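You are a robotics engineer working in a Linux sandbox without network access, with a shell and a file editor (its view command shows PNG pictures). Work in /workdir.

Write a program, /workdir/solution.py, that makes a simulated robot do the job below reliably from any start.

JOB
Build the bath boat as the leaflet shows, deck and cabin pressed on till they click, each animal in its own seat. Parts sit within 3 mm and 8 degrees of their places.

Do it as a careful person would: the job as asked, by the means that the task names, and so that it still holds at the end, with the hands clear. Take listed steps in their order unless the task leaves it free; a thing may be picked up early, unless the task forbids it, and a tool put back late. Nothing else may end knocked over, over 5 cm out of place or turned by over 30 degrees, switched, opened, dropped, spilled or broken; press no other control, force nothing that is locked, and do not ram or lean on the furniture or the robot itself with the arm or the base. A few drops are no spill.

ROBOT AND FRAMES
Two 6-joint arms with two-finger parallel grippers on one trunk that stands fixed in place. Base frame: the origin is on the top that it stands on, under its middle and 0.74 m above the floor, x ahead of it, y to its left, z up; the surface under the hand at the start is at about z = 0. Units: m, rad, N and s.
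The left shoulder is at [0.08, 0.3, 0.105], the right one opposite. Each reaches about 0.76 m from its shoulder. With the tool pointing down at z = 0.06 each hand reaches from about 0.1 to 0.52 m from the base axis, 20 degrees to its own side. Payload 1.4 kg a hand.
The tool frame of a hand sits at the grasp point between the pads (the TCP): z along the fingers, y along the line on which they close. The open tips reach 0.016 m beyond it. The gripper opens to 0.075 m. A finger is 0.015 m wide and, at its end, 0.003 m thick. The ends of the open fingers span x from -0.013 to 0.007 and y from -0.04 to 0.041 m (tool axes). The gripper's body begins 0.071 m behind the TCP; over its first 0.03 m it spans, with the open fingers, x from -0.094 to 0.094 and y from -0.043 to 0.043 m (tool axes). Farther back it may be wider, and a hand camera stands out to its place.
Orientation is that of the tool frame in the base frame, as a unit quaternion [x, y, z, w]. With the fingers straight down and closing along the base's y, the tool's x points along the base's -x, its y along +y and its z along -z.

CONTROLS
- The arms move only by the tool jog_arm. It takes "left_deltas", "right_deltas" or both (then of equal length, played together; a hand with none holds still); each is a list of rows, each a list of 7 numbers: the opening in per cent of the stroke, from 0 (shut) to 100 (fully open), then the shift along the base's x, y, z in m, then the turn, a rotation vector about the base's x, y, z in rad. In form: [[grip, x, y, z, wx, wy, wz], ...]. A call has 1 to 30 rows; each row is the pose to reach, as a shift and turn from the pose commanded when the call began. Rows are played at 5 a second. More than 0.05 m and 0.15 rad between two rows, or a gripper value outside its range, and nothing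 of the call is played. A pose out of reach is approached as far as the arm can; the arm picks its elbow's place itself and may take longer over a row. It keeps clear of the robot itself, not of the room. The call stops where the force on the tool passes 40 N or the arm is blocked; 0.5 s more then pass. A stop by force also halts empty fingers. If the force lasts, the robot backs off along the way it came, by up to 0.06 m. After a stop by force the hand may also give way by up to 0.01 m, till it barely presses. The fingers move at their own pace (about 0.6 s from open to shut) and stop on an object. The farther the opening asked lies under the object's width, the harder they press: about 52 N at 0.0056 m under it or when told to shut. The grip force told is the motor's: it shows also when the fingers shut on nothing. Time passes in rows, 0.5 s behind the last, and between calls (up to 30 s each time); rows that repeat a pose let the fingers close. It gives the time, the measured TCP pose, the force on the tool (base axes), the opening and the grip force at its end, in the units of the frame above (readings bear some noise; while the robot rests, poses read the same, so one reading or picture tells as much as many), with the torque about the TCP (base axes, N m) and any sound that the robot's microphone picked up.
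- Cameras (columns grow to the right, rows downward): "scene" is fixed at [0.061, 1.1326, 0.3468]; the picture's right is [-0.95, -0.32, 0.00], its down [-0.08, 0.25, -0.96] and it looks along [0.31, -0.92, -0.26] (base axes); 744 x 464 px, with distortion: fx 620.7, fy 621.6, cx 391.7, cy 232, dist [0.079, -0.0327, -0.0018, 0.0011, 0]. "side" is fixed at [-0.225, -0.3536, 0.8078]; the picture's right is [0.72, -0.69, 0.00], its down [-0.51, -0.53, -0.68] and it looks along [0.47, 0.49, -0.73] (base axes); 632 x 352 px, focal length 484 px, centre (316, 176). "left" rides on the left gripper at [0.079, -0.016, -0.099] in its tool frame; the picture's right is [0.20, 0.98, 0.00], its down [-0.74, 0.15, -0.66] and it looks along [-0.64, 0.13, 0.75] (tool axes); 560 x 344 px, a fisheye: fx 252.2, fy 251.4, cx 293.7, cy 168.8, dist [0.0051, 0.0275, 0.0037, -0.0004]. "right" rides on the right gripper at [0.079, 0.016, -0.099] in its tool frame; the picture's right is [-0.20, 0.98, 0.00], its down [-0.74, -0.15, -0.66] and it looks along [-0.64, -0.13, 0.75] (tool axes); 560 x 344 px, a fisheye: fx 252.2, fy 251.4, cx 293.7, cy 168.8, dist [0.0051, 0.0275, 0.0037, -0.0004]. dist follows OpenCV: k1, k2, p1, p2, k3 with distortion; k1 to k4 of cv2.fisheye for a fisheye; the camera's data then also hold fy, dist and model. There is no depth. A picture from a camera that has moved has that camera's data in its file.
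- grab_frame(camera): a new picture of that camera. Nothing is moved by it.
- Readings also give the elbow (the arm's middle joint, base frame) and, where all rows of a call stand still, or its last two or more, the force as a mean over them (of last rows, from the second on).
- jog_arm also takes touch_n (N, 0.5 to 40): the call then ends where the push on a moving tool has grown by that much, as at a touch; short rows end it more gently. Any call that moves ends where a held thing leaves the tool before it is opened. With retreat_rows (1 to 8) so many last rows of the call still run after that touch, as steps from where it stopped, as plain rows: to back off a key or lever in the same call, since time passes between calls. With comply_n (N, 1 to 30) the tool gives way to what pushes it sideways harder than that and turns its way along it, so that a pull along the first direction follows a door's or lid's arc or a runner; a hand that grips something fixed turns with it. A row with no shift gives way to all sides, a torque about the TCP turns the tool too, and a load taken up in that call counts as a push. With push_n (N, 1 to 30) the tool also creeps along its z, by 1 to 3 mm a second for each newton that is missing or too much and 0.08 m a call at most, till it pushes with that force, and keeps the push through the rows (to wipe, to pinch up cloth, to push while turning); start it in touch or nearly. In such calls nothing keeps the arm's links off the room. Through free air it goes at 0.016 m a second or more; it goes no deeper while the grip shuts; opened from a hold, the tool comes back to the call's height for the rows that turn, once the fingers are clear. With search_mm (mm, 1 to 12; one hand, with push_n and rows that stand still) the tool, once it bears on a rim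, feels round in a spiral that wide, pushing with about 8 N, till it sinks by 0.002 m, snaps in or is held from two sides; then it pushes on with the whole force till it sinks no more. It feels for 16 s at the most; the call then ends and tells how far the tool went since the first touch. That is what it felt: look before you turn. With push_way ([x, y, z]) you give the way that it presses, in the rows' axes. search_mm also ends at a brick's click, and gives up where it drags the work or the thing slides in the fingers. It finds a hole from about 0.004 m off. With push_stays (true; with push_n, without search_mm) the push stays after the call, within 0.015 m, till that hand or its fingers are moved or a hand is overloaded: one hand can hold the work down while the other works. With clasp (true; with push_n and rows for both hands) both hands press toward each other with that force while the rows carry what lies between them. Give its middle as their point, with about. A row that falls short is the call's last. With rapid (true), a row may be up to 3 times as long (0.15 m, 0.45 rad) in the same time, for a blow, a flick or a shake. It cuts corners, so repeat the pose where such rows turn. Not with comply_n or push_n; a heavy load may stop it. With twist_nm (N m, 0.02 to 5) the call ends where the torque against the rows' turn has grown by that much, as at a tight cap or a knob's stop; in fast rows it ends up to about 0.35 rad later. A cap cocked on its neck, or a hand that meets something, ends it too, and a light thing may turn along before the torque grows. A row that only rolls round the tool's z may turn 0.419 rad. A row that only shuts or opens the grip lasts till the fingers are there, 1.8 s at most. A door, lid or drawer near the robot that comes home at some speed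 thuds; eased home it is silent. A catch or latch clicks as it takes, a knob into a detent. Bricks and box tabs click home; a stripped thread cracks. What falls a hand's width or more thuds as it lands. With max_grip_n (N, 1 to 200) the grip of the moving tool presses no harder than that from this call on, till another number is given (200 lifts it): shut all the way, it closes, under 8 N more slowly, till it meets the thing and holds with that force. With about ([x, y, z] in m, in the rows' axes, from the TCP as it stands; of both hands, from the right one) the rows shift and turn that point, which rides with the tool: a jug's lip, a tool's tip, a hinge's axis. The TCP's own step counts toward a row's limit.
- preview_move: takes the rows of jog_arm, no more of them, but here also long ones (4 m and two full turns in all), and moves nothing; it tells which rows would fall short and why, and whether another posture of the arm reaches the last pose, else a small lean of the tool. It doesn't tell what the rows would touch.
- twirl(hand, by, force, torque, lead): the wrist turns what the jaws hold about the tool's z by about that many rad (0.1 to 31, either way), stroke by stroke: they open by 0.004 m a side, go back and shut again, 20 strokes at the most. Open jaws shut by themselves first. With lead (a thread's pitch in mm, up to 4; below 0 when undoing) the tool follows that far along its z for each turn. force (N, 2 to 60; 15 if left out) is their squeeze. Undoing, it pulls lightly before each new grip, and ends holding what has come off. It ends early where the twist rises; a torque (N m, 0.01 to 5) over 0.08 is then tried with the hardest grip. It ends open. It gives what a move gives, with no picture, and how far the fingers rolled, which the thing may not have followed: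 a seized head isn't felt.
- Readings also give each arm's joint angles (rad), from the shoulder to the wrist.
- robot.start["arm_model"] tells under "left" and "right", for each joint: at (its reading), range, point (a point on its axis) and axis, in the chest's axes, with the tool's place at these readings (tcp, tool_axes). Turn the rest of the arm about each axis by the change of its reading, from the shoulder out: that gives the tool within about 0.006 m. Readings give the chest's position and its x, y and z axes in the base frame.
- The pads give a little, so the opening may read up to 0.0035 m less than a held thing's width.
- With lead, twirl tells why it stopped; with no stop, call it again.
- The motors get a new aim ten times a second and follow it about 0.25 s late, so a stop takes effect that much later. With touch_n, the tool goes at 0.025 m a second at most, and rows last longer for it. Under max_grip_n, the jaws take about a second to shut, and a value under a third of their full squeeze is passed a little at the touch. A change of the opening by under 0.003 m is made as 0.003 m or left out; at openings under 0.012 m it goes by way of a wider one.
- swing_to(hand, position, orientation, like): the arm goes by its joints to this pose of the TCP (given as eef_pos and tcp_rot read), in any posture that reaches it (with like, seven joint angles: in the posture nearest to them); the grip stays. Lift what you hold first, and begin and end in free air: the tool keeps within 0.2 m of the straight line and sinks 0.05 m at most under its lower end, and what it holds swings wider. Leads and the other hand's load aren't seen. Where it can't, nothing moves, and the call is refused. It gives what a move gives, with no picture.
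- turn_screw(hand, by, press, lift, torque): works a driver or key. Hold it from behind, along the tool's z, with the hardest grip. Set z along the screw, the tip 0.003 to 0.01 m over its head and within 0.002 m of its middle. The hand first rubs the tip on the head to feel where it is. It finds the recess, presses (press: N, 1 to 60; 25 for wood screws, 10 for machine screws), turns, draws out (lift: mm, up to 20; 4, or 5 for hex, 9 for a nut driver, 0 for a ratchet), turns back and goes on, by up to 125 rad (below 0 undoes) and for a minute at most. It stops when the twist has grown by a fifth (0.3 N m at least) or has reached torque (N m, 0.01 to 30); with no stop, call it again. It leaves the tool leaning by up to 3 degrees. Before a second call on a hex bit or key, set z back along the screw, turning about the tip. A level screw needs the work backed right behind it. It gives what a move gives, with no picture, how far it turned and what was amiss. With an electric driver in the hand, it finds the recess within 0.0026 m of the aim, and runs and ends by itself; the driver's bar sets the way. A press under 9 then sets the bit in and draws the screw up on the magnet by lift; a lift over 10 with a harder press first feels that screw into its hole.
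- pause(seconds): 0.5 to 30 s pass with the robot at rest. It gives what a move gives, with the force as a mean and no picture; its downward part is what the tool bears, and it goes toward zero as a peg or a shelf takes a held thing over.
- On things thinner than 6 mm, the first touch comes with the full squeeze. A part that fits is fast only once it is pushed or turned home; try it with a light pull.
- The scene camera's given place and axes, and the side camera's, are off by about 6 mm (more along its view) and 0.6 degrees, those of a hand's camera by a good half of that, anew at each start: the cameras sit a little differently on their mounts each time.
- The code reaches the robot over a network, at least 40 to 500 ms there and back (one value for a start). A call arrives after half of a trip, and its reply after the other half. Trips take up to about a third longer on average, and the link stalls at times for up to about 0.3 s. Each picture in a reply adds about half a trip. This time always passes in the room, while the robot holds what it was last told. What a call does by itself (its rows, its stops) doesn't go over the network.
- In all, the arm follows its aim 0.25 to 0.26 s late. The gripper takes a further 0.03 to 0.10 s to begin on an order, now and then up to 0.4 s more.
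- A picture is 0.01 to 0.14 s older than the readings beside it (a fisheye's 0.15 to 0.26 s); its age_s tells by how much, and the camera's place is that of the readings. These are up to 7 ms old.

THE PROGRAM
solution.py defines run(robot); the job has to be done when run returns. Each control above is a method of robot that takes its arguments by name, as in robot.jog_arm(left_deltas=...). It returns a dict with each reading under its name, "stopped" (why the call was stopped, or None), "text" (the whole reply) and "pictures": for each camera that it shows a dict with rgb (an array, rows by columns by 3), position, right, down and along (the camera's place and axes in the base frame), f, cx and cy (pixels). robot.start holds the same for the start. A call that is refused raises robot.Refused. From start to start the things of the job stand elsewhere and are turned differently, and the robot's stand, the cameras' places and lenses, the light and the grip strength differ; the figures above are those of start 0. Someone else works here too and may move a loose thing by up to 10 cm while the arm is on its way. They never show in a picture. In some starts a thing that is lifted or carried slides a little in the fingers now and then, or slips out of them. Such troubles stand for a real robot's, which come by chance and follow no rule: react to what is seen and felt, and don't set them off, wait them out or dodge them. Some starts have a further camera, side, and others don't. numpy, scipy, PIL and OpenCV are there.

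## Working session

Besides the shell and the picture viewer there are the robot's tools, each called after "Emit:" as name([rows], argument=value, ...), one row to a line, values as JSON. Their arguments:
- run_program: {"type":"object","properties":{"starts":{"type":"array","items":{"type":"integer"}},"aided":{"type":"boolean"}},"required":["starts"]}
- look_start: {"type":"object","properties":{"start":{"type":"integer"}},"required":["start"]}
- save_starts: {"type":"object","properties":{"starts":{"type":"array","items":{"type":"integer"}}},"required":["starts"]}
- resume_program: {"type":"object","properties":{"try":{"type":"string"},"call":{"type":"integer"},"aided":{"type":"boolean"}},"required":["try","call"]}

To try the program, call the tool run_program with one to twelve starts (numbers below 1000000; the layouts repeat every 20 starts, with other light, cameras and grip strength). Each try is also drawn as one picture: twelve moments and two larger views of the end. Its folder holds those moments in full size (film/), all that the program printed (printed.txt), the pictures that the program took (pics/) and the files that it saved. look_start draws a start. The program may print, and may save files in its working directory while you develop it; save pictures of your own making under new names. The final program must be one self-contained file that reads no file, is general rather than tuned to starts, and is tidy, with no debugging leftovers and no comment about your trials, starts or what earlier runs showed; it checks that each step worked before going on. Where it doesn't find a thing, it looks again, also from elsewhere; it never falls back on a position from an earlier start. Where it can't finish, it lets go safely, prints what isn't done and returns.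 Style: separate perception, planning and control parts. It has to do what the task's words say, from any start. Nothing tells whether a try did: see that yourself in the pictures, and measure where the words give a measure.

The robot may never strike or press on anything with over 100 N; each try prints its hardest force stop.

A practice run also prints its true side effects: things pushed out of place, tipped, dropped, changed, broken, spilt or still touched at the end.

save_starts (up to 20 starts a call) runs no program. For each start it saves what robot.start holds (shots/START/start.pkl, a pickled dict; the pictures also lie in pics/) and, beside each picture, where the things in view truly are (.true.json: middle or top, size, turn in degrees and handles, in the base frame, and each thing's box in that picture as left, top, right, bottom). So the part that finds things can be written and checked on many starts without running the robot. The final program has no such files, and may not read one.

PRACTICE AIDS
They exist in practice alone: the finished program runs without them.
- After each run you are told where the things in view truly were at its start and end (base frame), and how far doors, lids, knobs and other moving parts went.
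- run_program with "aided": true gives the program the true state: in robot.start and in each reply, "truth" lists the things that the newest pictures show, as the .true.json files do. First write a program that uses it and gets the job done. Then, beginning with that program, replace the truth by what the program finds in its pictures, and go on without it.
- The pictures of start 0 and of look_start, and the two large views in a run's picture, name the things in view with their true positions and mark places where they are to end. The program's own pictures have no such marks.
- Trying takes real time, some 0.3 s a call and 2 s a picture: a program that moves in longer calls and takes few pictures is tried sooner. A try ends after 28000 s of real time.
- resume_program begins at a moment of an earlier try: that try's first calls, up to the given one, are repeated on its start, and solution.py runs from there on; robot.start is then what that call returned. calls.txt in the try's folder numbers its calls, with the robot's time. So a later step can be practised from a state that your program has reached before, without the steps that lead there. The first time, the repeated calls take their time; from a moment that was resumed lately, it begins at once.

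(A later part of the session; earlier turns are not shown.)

```bash
cd /workdir/src; cat 36_world.py; cd ../dev; cat load.py tools.py ed.py t17.py; cat ../solution.py
```

```text
# ======================================================================================
# Perception: the world as the cameras show it
# ======================================================================================


def joints_read(sign, angles, position):
    """The joints as read, sharpened by the finer reading of the tool's position."""
    joints = np.delete(angles, 2)
    frames = link_frames(sign, joints)
    moves = joint_twists(sign, frames)[:3]
    gap = position - frames[6, :3, 3]
    return joints + moves.T @ np.linalg.solve(moves @ moves.T + 0.02 * np.eye(3), gap)


def table_colour(view):
    """The bluest of the pale colours that cover much of the work zone."""
    pixels = np.stack(np.meshgrid(np.arange(0, view.width, 5), np.arange(0, view.height, 5)), -1)
    colours = cv2.blur(view.rgb, (5, 5))[::5, ::5]
    ground = ground_points(view, view.rays(pixels) @ view.pose[:3, :3].T, 0)
    colours = colours[view.shows(pixels) & in_work_zone(ground) & (colours.mean(-1) > 45)]
    tints = colour_features(colours / 128)[:, :2]
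    blueness = tints[:, 1] - tints[:, 0]
    company = cKDTree(tints).query_ball_point(tints, 0.006, return_length=True) * (blueness < 0.2)
    tint = tints[np.argmax(np.where(company > 0.25 * company.max(), blueness, -1))]
    for _ in range(8):
        alike = norm(tints - tint) < 0.012
        tint = tints[alike].mean(0)
    return colours[alike].mean(0) / colours[alike].mean() * np.percentile(colours[alike].mean(1), 60)


class Camera(Node):
    def __init__(self, belief, picture, arm=None):
        seen_from = View(picture).pose
        if arm is None:
            super().__init__(belief, None, seen_from, spread(8, 0.7))
        else:
            self.mount = invert(ideal_tool(arm.sign, arm.joints)) @ seen_from
            super().__init__(belief, arm, self.mount, spread(3.5, 0.35))
        self.white, self.pictures = None, 0

    def doubt_at(self, point):
        """How far off a thing at this point may seem, from the doubt about the camera alone."""
        return self.belief.doubt(lever(np.eye(3), point - self.frame[:3, 3]) @ self.jacobian())

    def develop(self, picture):
        view = View(picture)
        if self.parent is not None:
            arm = self.parent
            arm.read(ideal_joints(arm.sign, view.pose @ invert(self.mount)), arm.drive)
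        view.pose = self.frame
        if self.white is None:
            self.white = table_colour(view)
        view.colour = view.rgb / self.white
        self.pictures += 1
        return view


class Thing(Node):
    """A part: loose on the table, held by an arm, or sitting on another part."""

    def __init__(self, belief, design):
        super().__init__(belief, None, np.eye(4), spread(0, 0))
        self.design, self.name, self.mesh = design, design.name, design.mesh
        self.found = False
        self.turn_checked = 0  # the largest size (px) at which all its turns were compared

    @property
    def root(self):
        return self.parent.root if isinstance(self.parent, Thing) else self

    @property
    def loose(self):
        return self.found and self.parent is None

    @property
    def upright(self):
        return self.frame[2, 2] > 0.97

    def play(self, millimetres, degrees):
        """The covariance of a chance movement, which keeps an upright thing on the table."""
        if self.parent is None and self.frame[2, 2] > 0.999 and abs(self.frame[2, 3]) < 1 * MM:
            return spread((millimetres, millimetres, 0), (0, 0, degrees))
        return spread(millimetres, degrees)


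@dataclasses.dataclass(eq=False)
class Guess:
    """Something that has been sighted, but not often or well enough to be relied on."""

    mesh: Mesh
    frame: np.ndarray
    evidence: float = 0.0
    best: float = 0.0


@functools.lru_cache(4)
def joined(members):
    """One mesh for several parts, given as pairs of a mesh and its flattened pose in the first."""
    def moved(kind):
        return [placed(solid, np.reshape(at, (4, 4))[:3, :3], np.reshape(at, (4, 4))[:3, 3] / MM)
                for mesh, at in members for solid in getattr(mesh, kind)]
    return members[0][0] if len(members) == 1 else Mesh(moved("solids"), moved("vague"))


class World:
    """The arms, the cameras and the things, kept up to date from readings and pictures."""

    def __init__(self, start):
        self.belief = Belief()
        self.arms = {side: ArmModel(self.belief, side, self._joints(start, side), start[side + "_width"])
                     for side in SIDES}
        self.cameras = {name: Camera(self.belief, picture, self.arms.get(name))
                        for name, picture in start["pictures"].items()}
        self.parts = {design.name: Thing(self.belief, design) for design in STEPS}
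        self.leaflet = Thing(self.belief, LEAFLET)
        self.table, self.guesses = TableMap(), []
        self.toppled = False  # whether parts are also looked for lying on their sides

    @staticmethod
    def _joints(reply, side):
        return joints_read(SIDES[side], reply[side + "_joint angles"], reply[side + "_eef_pos"])

    def read(self, reply, commands):
        for side, arm in self.arms.items():
            joints = self._joints(reply, side)
            arm.read(joints, np.clip((commands[side] - joints) / 0.005, -1, 1))
            arm.width = reply[side + "_width"]

    @property
    def things(self):
        return [thing for thing in (self.leaflet, *self.parts.values()) if thing.root.found]

    @property
    def missing(self):
        return [part for part in self.parts.values() if not part.found]

    def group(self, root):
        return [root] + [part for part in self.parts.values() if part.root is root and part is not root]

    def whole_mesh(self, root):
        """The mesh of a part together with all that sits on it."""
        back = invert(root.frame)
        return joined(tuple((part.mesh, tuple((back @ part.frame).round(3).ravel() + 0.0))
                            for part in self.group(root)))

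    def bodies(self, without=()):
        """Every known body as a mesh with its frame; leaving out an arm leaves out its fingers."""
        bodies = [(thing.mesh, thing.frame) for thing in self.things if thing not in without]
        for arm in self.arms.values():
            bodies += [*zip(LINKS, arm.links), (PALM, arm.frame)]
            bodies += [(mesh, arm.frame @ shift(y=sign * arm.width / 2))
                       for mesh, sign in zip(FINGERS, BOTH) if arm not in without]
        return bodies + [(POST, np.eye(4))]

    def observe(self, name, picture):
        """Take in a picture. Returns the fit of each thing that it bears out."""
        look = Look(self, self.cameras[name], picture)
        self._forget_a_little(look.camera)
        if look.camera.pictures <= 8 and name in SIDES and self.arms[name].held is None:
            look.calibrate_mount()
        if not self.leaflet.found and name not in SIDES:
            look.find_leaflet()
        look.track()
        if self.missing:
            look.search()
        return look

    def _forget_a_little(self, camera):
        """Keep the belief open to correction, most of all while it rests on few pictures."""
        share = 0.015 + 0.15 / camera.pictures
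        if camera.parent is not None:
            span = camera.parent.span
            self.belief.cov[span, span] += np.diag(share * ArmModel.DOUBT) ** 2
        for part in self.parts.values():
            if part.loose:
                part.loosen(part.play(0.15 + 3 * share, 0.1 + 3 * share))


class Look:
    """The work on one picture."""

    def __init__(self, world, camera, picture):
        self.world, self.camera, self.belief = world, camera, world.belief
        self.view = camera.develop(picture)
        self.fits = {}  # the things that the picture bears out
        self.denied = []  # the things that should show well, and don't
        self.rough = {}  # where things roughly show, in the camera's frame

    def calibrate_mount(self):
        """Find how a hand's camera sits, from the empty fingers that it shows."""
        arm = self.camera.parent
        jacobian = Node.jacobian_against(arm, self.camera)
        fit = Fit(self.view, self.world.bodies([arm]), gripper_mesh(round(arm.width, 4)), arm.frame,
                  self.belief.doubt(jacobian))
        if fit.support > 0.35:
            self._update(jacobian, fit)

    def find_leaflet(self):
        fit = find_leaflet(self.view, self.world.bodies(), self.camera.doubt_at)
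        if fit is not None:
            self._adopt(self.world.leaflet, fit)

    def track(self):
        """Fit every known thing in view; give up those that are plainly no longer there."""
        world = self.world
        sizes = {thing: self._size(thing) for thing in world.things}
        seen = sorted((thing for thing in sizes if sizes[thing] > 70),
                      key=lambda thing: (thing is world.leaflet, -sizes[thing]))
        self._align([thing for thing in seen if thing.root.loose and thing is not world.leaflet][:6])
        for root in dict.fromkeys(thing.root for thing in seen):
            members = [thing for thing in seen if thing.root is root]
            if self._follow(members[0]) or self._recover(root, members[0]):
                for thing in members[1:]:
                    self._follow(thing)
            elif root.loose and root is not world.leaflet and members[0] in self.denied:
                root.found = False

    def _align(self, things):
        """If the camera's own pose is in doubt, first find roughly where all things show."""
        if len(things) > 1:
            first, prior = things[0], self._prior(things[0])
            if blur(self.view, first.mesh, first.frame, prior)[1] > 2:
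                move = align(self.view, self.world.bodies(things),
                             [(thing.mesh, thing.frame) for thing in things], prior)
                self.rough = {thing: invert(self.view.pose) @ move @ thing.frame for thing in things}

    def _size(self, thing):
        _, _, shown, size = sighting(self.view, self.world.bodies([thing]), thing.mesh, thing.frame)
        return size * (shown[:INNER_POINTS].mean() > 0.15)

    def _prior(self, thing):
        return self.belief.doubt(thing.jacobian_against(self.camera))

    def _update(self, jacobian, fit):
        self.belief.update(jacobian, *fit.measurement())
        self.view.pose = self.camera.frame

    def _follow(self, thing):
        """Fit a thing where it is believed to be."""
        others = self.world.bodies([thing])
        guess = self.view.pose @ self.rough[thing] if thing in self.rough else None
        fit = Fit(self.view, others, thing.mesh, thing.frame, self._prior(thing), guess)
        if guess is not None and not fit.good:
            fit = Fit(self.view, others, thing.mesh, thing.frame, fit.prior)
        if fit.size > max(1.4 * thing.turn_checked, 250) and fit.fill > 0.1 and fit.shown > 0.6:
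            fit = self._compare_turns(thing, fit)
        if fit.good:
            self._update(thing.jacobian_against(self.camera), fit)
            self.fits[thing] = fit
        elif fit.plain:
            self.denied.append(thing)
        return fit.good

    def _compare_turns(self, thing, fit):
        """A small part's outline says little about the way it faces: let its paints decide."""
        thing.turn_checked = fit.size
        if thing.design.turns == ROUND or thing.mesh.radius > 0.05:
            return fit
        axis = np.r_[0, 0, 0, thing.frame[:3, 2]]
        doubt = thing.play(1.5, 0) + np.outer(axis, axis) * (15 * DEG) ** 2
        turns = pose(rot_z(np.arange(0, 360 // thing.design.turns, 30) * DEG))
        rivals = [Fit(self.view, fit.others, thing.mesh, frame, fit.prior + doubt, frame, (3, 2))
                  for frame in fit.frame @ turns]
        best = max(rivals, key=lambda rival: rival.painted() + 0.5 * fit.size * rival.support)
        if best is rivals[0] or not best.good:
            return fit
        thing.local = thing.local @ turns[rivals.index(best)]
        thing.loosen(doubt)
        return Fit(self.view, fit.others, thing.mesh, thing.frame, self._prior(thing), best.frame)

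    def _recover(self, root, largest):
        """Fit a thing, with all that sits on it, that has shifted a little."""
        if root is self.world.leaflet:
            return False
        play = root.play(6, min(12, 0.5 / root.mesh.radius))
        fit = Fit(self.view, self.world.bodies(self.world.group(root)), self.world.whole_mesh(root),
                  root.frame, self._prior(root) + play)
        if not fit.good or fit.shown < 0.3 or fit.support < 0.35:
            return False
        root.loosen(play)
        self._update(root.jacobian_against(self.camera), fit)
        self.fits[largest] = fit
        self.denied = [thing for thing in self.denied if thing is not largest]
        return True

    def search(self):
        """Look for the missing parts, and believe in those that have been sighted well enough."""
        world = self.world
        bodies = world.bodies()
        backdrop = Backdrop(self.view, bodies)
        world.table.take_in(backdrop, world.leaflet)
        meshes = {part: world.whole_mesh(part) for part in world.parts.values() if part.parent is None}
        wanted = {mesh: mesh.rests[:None if world.toppled and not part.found else 1]
                  for part, mesh in meshes.items()}
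        search = Search(backdrop, bodies, lambda points: in_work_zone(points)
                        & (world.table.before_wall(points) > -0.02), self.camera.doubt_at)
        unsighted = list(world.guesses)
        for fit in search.finds(wanted):
            guess = self._note(fit)
            unsighted = [other for other in unsighted if other is not guess]
            part = next((part for part in world.missing if meshes.get(part) is fit.mesh), None)
            needed = 2.2 if STEEL in fit.mesh.main_paints else 1.2
            if part and self.camera.parent and guess.evidence > needed and fit.weight > 0.5:
                self._adopt(part, fit)
                world.guesses.remove(guess)
        for guess in unsighted:
            _, _, shown, size = sighting(self.view, bodies, guess.mesh, guess.frame)
            guess.evidence -= (shown.mean() > 0.8) * min(size / 500, 1)
        world.guesses = [guess for guess in world.guesses if guess.evidence > 0]

    def _note(self, fit):
        """Add a sighting to the guess that it agrees with, or to a new one."""
        def apart(guess):
            return norm(guess.frame[:3, 3] - fit.frame[:3, 3]) + (guess.mesh is not fit.mesh)

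        guess = min(self.world.guesses, key=apart, default=None)
        if guess is None or apart(guess) > 0.045:
            guess = Guess(fit.mesh, fit.frame)
            self.world.guesses.append(guess)
        guess.evidence += fit.weight
        if fit.weight >= guess.best:
            guess.frame, guess.best = fit.frame, fit.weight
        return guess

    def _adopt(self, thing, fit):
        """Bring a newly found thing into the belief."""
        upright = fit.frame[2, 2] > 0.97
        frame = pose(rot_z(heading(fit.frame)), fit.frame[:3, 3] * [1, 1, 0]) if upright else fit.frame
        thing.put(None, frame, lying(30, 20) if upright else spread((30, 30, 1.5), 10))
        thing.found, thing.turn_checked = True, 0
        self.fits[thing] = Fit(self.view, self.world.bodies(self.world.group(thing)), fit.mesh, frame,
                               self._prior(thing), fit.frame, (3, 2))
        self._update(thing.jacobian_against(self.camera), self.fits[thing])

import os
os.environ.setdefault('OPENBLAS_NUM_THREADS','1')
import pickle,json,glob,time,sys
def _load(*files):
    for f in files: exec(compile(open(f if f[0]=='/' else '/workdir/'+f).read(),f,'exec'),globals())
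_load(*sorted(glob.glob('/workdir/src/*.py')))
np.set_printoptions(precision=4,suppress=True,linewidth=170)
_load('dev/tools.py')
TRUE_NAME={'hull':'boat hull','ballast':'ballast weight','wheel':'paddle wheel','deck':'boat deck','hood':'wheel hood','cabin':'boat cabin','roof':'cabin roof','aft funnel':'boat funnel','fore funnel':'boat funnel','mast':'flag mast','lifebuoy':'toy lifebuoy','lion':'toy lion','giraffe':'toy giraffe','fox':'toy fox','leaflet':'boat leaflet'}
TRUE_OFF={'mast':-8.5,'lion':1,'fox':4,'giraffe':3}
def true_frame(name,t):
    R=rot_z(np.radians(t['yaw']+(90 if name=='leaflet' else 0)))
    return pose(R,np.array([*t['centre'][:2],t['centre'][2]-t['size'][2]/2])-R[:,0]*TRUE_OFF.get(name,0)*MM)
def true_frames(things):
    out={};things=list(things)
    for n,tn in TRUE_NAME.items():
        for t in things:
            if t['name']==tn: out[n]=true_frame(n,t);things.remove(t);break
    return out
def shot_truth(i):
    T={}
    for f in glob.glob(f'/workdir/shots/{i}/pics/*.true.json'):
        for t in json.load(open(f))['things']: T[(t['name'],tuple(t['centre']))]=t
    out=true_frames([t for k,t in sorted(T.items())])
    for f in out.values(): f[2,3]=0
    return out
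def shot_start(i): return pickle.load(open(f'/workdir/shots/{i}/start.pkl','rb'))
def canvas(v,scale=1):
    im=np.clip(255*(v.colour*np.array([112,130,146])/190.)**.8,0,255).astype(np.uint8)[:,:,::-1]
    return cv2.resize(im,None,fx=scale,fy=scale,interpolation=cv2.INTER_CUBIC)
def overlay(v,bodies,idx=None,scale=3):
    im=canvas(v,scale)
    for i in (range(len(bodies)) if idx is None else idx):
        e=Edges(v,bodies,i,2,most=3000);r,w,_,_=e.pull(invert(v.pose)@bodies[i][1],.8)
        for u,ww in zip(e.pixels,w/e.weights): cv2.circle(im,tuple(((u+.5)*scale*16-8).round().astype(int)),10,(0,255,0) if ww>.3 else (255,0,255),-1,cv2.LINE_AA,4)
    return im
def tile(ims,cols):
    ims=list(ims)
    while len(ims)%cols: ims.append(ims[0]*0)
    return np.vstack([np.hstack(ims[k:k+cols]) for k in range(0,len(ims),cols)])
def show6(d): return '[%.1f %.1f %.1f | %.1f %.1f %.1f]'%(*(d[:3]/MM),*(d[3:]/DEG))
def part_errors(w,T,names=None):
    out=[]
    for n,p in w.parts.items():
        if names and n not in names: continue
        if not p.root.found: out.append(n+':--');continue
        c=[k for k in T if k.split()[-1]==n.split()[-1]]
        if not c: continue
        f=p.frame;k=min(c,key=lambda k:norm(T[k][:2,3]-f[:2,3]));tu=p.design.turns
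        d=(f[:3,3]-T[k][:3,3])/MM;a=wrap((heading(f)-heading(T[k]))*tu)/tu/DEG if tu else 0
        out.append('%s(%.0f,%.0f;%.0f)'%(n.split()[-1][:4],d[0],d[1],a))
    return ' '.join(out)
def sub(f,a,b):
    f='/workdir/src/'+f;s=open(f).read();assert s.count(a)>=1,(f,a);open(f,'w').write(s.replace(a,b))
def between(f,a,b,new):
    f='/workdir/src/'+f;s=open(f).read();i=s.index(a);j=s.index(b,i) if b else len(s);open(f,'w').write(s[:i]+new+s[j:])
from load import *
import load
st=int(sys.argv[1]);L=pickle.load(open(glob.glob(f'/workdir/runs/00[56]_start{st}/log.pkl')[0],'rb'))
V={o['li']:o for o in pickle.load(open('views2.pkl','rb')) if o['st']==st}
s=shot_start(st);w=World(s);T=shot_truth(st)
log=[]
def wrapf(n):
    f=getattr(Look,n)
    def g(self,t,*a):
        c=self.camera.frame;r=f(self,t,*a);d=difference(self.camera.frame,c);F=self.fits.get(a[0] if n=='_recover' else t)
        if n!='_follow' or norm(d[:3])>.002 or not r: log.append('%s:%s%s'%(n[1],t.name[:4],'(%.1f %.1f s%.2f x%.0f sh%.2f)'%(norm(d[:3])/MM,norm(d[3:])/DEG,F.support,F.surprise,F.shown) if F else '!'))
        return r
    setattr(Look,n,g)
for n in ('_follow','_recover','_adopt'): wrapf(n)
for c in ('scene','side','left','right'):
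    k=w.observe(c,s['pictures'][c]);print(c,' '.join(log));log.clear()
for i,l in enumerate(L[:int(sys.argv[2])]):
    side=list(l['pictures'])[0]
    w.read(l['read'],{k:np.nan_to_num(ideal_joints(SIDES[k],l['cmd'][k])) for k in SIDES})
    c0=w.cameras[side].frame
    k=w.observe(side,l['pictures'][side]);C=V[i]['v'].pose
    print(i,show6(difference(c0,C)),show6(difference(k.view.pose,C)),'%.2f'%V[i]['sup'],len(k.fits),' '.join(log));log.clear()
import numpy as np, time, pickle, os, sys
from scipy.spatial.transform import Rotation as Rot
np.set_printoptions(precision=4,suppress=True,linewidth=170)
def rv(v): return Rot.from_rotvec(v).as_matrix()
def rlog(R): return Rot.from_matrix(R).as_rotvec()
def Rx(a): c,s=np.cos(a),np.sin(a); return np.array([[1,0,0],[0,c,-s],[0,s,c]])
def Ry(a): c,s=np.cos(a),np.sin(a); return np.array([[c,0,s],[0,1,0],[-s,0,c]])
def Rz(a): c,s=np.cos(a),np.sin(a); return np.array([[c,-s,0],[s,c,0],[0,0,1]])
def pose(R=np.eye(3),p=(0,0,0)):
    T=np.eye(4);T[:3,:3]=R;T[:3,3]=p;return T
def inv(T): return pose(T[:3,:3].T,-T[:3,:3].T@T[:3,3])
def wrap(a): return (a+np.pi)%(2*np.pi)-np.pi
DOWN=np.diag([-1.,1,-1])
SG={'left':1,'right':-1}
LO=np.array([-2.583,-1.5359,0.035,-1.5359,0.035,-2.0595]);HI=np.array([3.019,2.0595,3.054,1.5359,3.1067,2.0595])
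L1=0.264;L2=np.hypot(.245,.06);A2=np.arctan2(.06,.245)
def fk(side,q,all=False):
    s=SG[side];R1=Rz(-s*q[0]);sh=np.array([.06,.3*s,.105])+R1@[.02,0,0]
    el=sh+R1@Ry(q[1])@[0,0,L1]
    w=el+R1@Ry(q[1]+q[2]-np.pi/2)@[.245,0,.06]
    R4=R1@Ry(q[1]+q[2]+q[3]-np.pi)
    W=w+R4@[0,0,-.074]
    R=R4@Rx(s*(q[4]-np.pi/2))@Rz(s*q[5])@DOWN
    T=pose(R,W+R@[.044,0,.1663])
    return (T,sh,el,w,W) if all else T
def ik(side,T):
    s=SG[side];R=T[:3,:3];W=T[:3,3]-R@[.044,0,.1663]
    d=W-[.06,.3*s,.105];az=np.arctan2(d[1],d[0])
    M=Rz(-az)@R@DOWN
    b=np.arcsin(-M[1,2]);a=np.arctan2(M[0,2],M[2,2]);c=np.arctan2(M[1,0],M[1,1])
    x=np.hypot(d[0],d[1])-.02+.074*np.sin(a);z=d[2]+.074*np.cos(a)
    cs=(x*x+z*z-L1*L1-L2*L2)/(2*L1*L2)
    if abs(cs)>1: return None
    e=np.arccos(cs)
    q2=np.arctan2(x,z)-np.arctan2(L2*np.sin(e),L1+L2*cs);q3=e+A2
    q=np.array([-s*az,q2,q3,wrap(a+np.pi-q2-q3),s*b+np.pi/2,s*c])
    if np.any(q<LO) or np.any(q>HI): return None
    return q
def rd(r,side): return pose(Rot.from_quat(r[side+'_tcp_rot']).as_matrix(),r[side+'_eef_pos'])
def rq(r,side): return np.delete(r[side+'_joint angles'],2)
def toolpose(side,p,tilt=0,spin=0):
    """tool down, leaned outward by tilt, spun about own axis by spin relative to the arm's plane"""
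    s=SG[side];az=np.arctan2(p[1]-.3*s,p[0]-.06)
    for _ in range(8):
        R=Rz(az)@Ry(-tilt)@Rz(spin)@DOWN
        W=np.array(p)-R@[.044,0,.1663];az=np.arctan2(W[1]-.3*s,W[0]-.06)
    return pose(R,p)
class Bot:
    def __init__(s,robot):
        s.r=robot;s.last=robot.start;s.cmd={k:rd(robot.start,k) for k in SG};s.grip={k:100 for k in SG};s.log=[]
    def T(s,side): return rd(s.last,side)
    def q(s,side): return rq(s.last,side)
    def rows(s,side,Ts,grip=None,**kw):
        if grip is not None: s.grip[side]=grip
        for i in range(0,len(Ts),30):
            C=s.cmd[side];ch=Ts[i:i+30]
            rows=[[float(s.grip[side])]+list(map(float,T[:3,3]-C[:3,3]))+list(map(float,rlog(T[:3,:3]@C[:3,:3].T))) for T in ch]
            s.last=s.r.jog_arm(**{side+'_deltas':rows},**kw);s.cmd[side]=ch[-1]
            if s.last['stopped']:
                print('STOP',s.last['stopped']);s.cmd[side]=s.T(side);break
        return s.last
    def line(s,side,T,step=.03,rstep=.12,hold=0,**kw):
        C=s.cmd[side];d=T[:3,3]-C[:3,3];w=rlog(T[:3,:3]@C[:3,:3].T)
        n=int(max(1,np.ceil(np.linalg.norm(d)/step),np.ceil(np.linalg.norm(w)/rstep)))
        return s.rows(side,[pose(rv(w*k/n)@C[:3,:3],C[:3,3]+d*k/n) for k in range(1,n+1)]+[T]*hold,**kw)
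    def joint(s,side,T,**kw):
        q0=ik(side,s.cmd[side]);q1=ik(side,T)
        if q0 is None:q0=s.q(side)
        if q1 is None: print('unreachable',T[:3,3]);return None
        n=1
        while True:
            Ts=[s.cmd[side]]+[fk(side,q0+(q1-q0)*k/n) for k in range(1,n+1)]
            if all(np.linalg.norm(a[:3,3]-b[:3,3])<.04 and np.linalg.norm(rlog(a[:3,:3]@b[:3,:3].T))<.14 for a,b in zip(Ts,Ts[1:])):break
            n+=1
        return s.rows(side,Ts[1:],**kw)
    def shot(s,cam,tag=''):
        r=s.r.grab_frame(camera=cam)
        d={k:v for k,v in r.items() if k!='text'};d['tag']=tag;d['cmd']={k:v.copy() for k,v in s.cmd.items()};s.log.append(d);return r
    def save(s,name='log.pkl'): pickle.dump(s.log,open(name,'wb'))
def run(robot):
    b=Bot(robot);rng=np.random.default_rng(0);S='left'
    T0=toolpose(S,[.33,.25,.12],0);b.joint(S,T0);q0=ik(S,T0);data=[]
    def go(tag,qs,**kw):
        r=b.rows(S,[fk(S,q) for q in qs],**kw);data.append((tag,qs[-1],b.q(S),b.T(S),r['left_wrist_force'],r['time_s']))
    D=np.array([8,22,14,11,13,12])*.001
    go('pre',[q0-3*D,q0-2*D,q0-D,q0])
    for k in range(1,25): go('slow',[q0+.0015*k])
    go('back',[q0+.018,q0])
    for name,prof in (('one',[-1,-1,-.5,0]),('ramp3',[-1,-1,-.66,-.33,0]),('ease',[-1,-1,-.5,-.25,-.12,-.05,0]),('ramp8',[-1,-1]+list(np.linspace(-1,0,9)[1:]))):
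        for sg in (np.ones(6),np.array([1,1,-1,-1,-1,-1])):
            for k in range(8):
                q=q0+rng.uniform(-.006,.006,6);A=(2*D+.02)*sg
                go((name,int(sg[2])),[q+A*p for p in [-.5]+prof])
    for k in range(10):
        q=q0+rng.uniform(-.006,.006,6)
        go(('dither',0),[q+D*a*(-1)**i for i,a in enumerate(np.linspace(2.2,.8,16))]+[q],rapid=True)
    for k in range(4): go(('rest',0),[q]*10)
    pickle.dump(data,open('fr.pkl','wb'))
    r=robot.grab_frame(camera='left');print({k:v for k,v in r['pictures']['left'].items() if k!='rgb'});print(b.last['text'])
```

```bash
cd /workdir; ls runs runs/009* start0/pics dev/v; cat dev/lay.py; cat runs/009*/printed.txt | tail -30
```

```text
dev/v:
a.png
b.png
c.png
scene0.png
scene10.png
side0.png
side10.png

runs:
002_start0
003_start13
004_start13
005_start13
005_start19
006_start8
007_start0
007_start15
008_start0
009_start0

runs/009_start0:
calls.txt
film
film.png
fr.pkl
pics
printed.txt
solution.py

start0/pics:
000_left.json
000_left.png
000_right.json
000_right.png
000_scene.json
000_scene.png
000_side.json
000_side.png
from common import *
import numpy as np
from kin0 import *
COL={'hull':(40,40,200),'deck':(200,200,200),'weight':(120,120,120),'wheel':(0,200,230),'hood':(40,170,40),'cabin':(200,90,20),'roof':(255,255,255),'funnel':(0,0,120),'mast':(160,40,130),'lifebuoy':(0,120,255),'lion':(40,130,190),'giraffe':(60,255,255),'fox':(0,80,230),'leaflet':(150,150,100)}
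def draw(i,S=330):
    im=np.full((int(1.15*S),int(1.8*S),3),70,np.uint8)
    def P(p): return (int((0.9-p[1])*S),int((0.95-p[0])*S))
    for s in (1,-1):
        for r in (.05,.41,.55,.65): cv2.circle(im,P((.06,.3*s)),int(r*S),(100,100,100),1,cv2.LINE_AA)
    cv2.circle(im,P((0,0)),int(.045*S),(0,0,0),-1)
    for t in truth(i):
        n=t['name'].split()[-1]
        R=Rz(np.radians(t['yaw']))[:2,:2];c=np.array(t['centre'][:2]);h=np.array(t['size'][:2])/2
        if n not in COL: continue
        pts=[(-1,-1),(.5,-1),(1,0),(.5,1),(-1,1)] if n in('hull','deck','lion','fox','giraffe') else [(-1,-1),(1,-1),(1,1),(-1,1)]
        cv2.fillPoly(im,[np.array([P(c+R@(h*np.array(k))) for k in pts])],COL[n],cv2.LINE_AA)
    cv2.putText(im,str(i),(5,25),0,.9,(255,255,255),2)
    return im
if __name__=='__main__':
    from crops import tile
    cv2.imwrite('v/a.png',tile([draw(i) for i in range(12)],3));cv2.imwrite('v/b.png',tile([draw(i) for i in range(12,20)],3))
{'position': array([0.2497, 0.2491, 0.2169]), 'right': array([-0.0261,  0.9996,  0.0078]), 'down': array([0.7595, 0.0148, 0.6503]), 'along': array([ 0.6499,  0.0228, -0.7597]), 'f': 252.2, 'cx': 293.7, 'cy': 168.8, 'fy': 251.4, 'dist': array([ 0.0051,  0.0275,  0.0037, -0.0004]), 'model': 'fisheye', 'age_s': 0.211}
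time_s: 216.2
left_eef_pos: [0.3296, 0.2519, 0.1175]
left_tcp_rot: [0.089, 0.996, 0.003, -0.003]
left_wrist_force: [1.5, -0.8, 0.2]
left_mean force: [1.02, -0.42, 0.25]
left_wrist_torque: [0.01, 0.03, 0.02]
left_width: 0.0751
left_grip_force: 0.1
left_joint angles: [0.18, 0.182, 0.0, 1.658, 1.311, 1.576, 0.002]
left_elbow: [0.127, 0.2882, 0.3648]
right_eef_pos: [0.3978, -0.2949, 0.1221]
right_tcp_rot: [0.003, 1.0, 0.005, -0.01]
right_wrist_force: [0.6, -0.2, 0.0]
right_mean force: [0.23, -0.15, 0.11]
right_wrist_torque: [0.04, 0.0, -0.01]
right_width: 0.0751
right_grip_force: 0.1
right_joint angles: [0.009, 0.452, 0.0, 1.283, 1.428, 1.56, 0.014]
right_elbow: [0.1949, -0.299, 0.343]
left joints allow a turn about the tool's z of: [2.094, -2.094]
chest position: [-0.0, -0.0001, 0.105]
chest axes: [[1.0, 0.0, 0.0], [0.0, 1.0, 0.0], [0.0, 0.0, 1.0]]
```

View /workdir/start0/pics/000_scene.png

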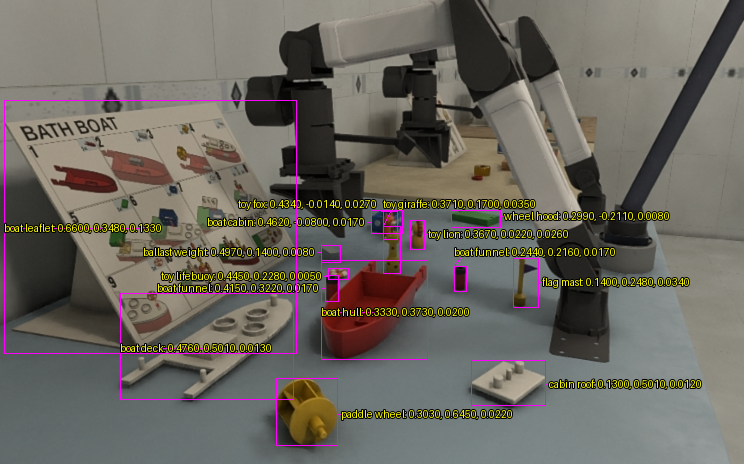

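```bash
cd /workdir/dev; python3 lay.py; ls v
```

```text
a.png
b.png
c.png
scene0.png
scene10.png
side0.png
side10.png
```

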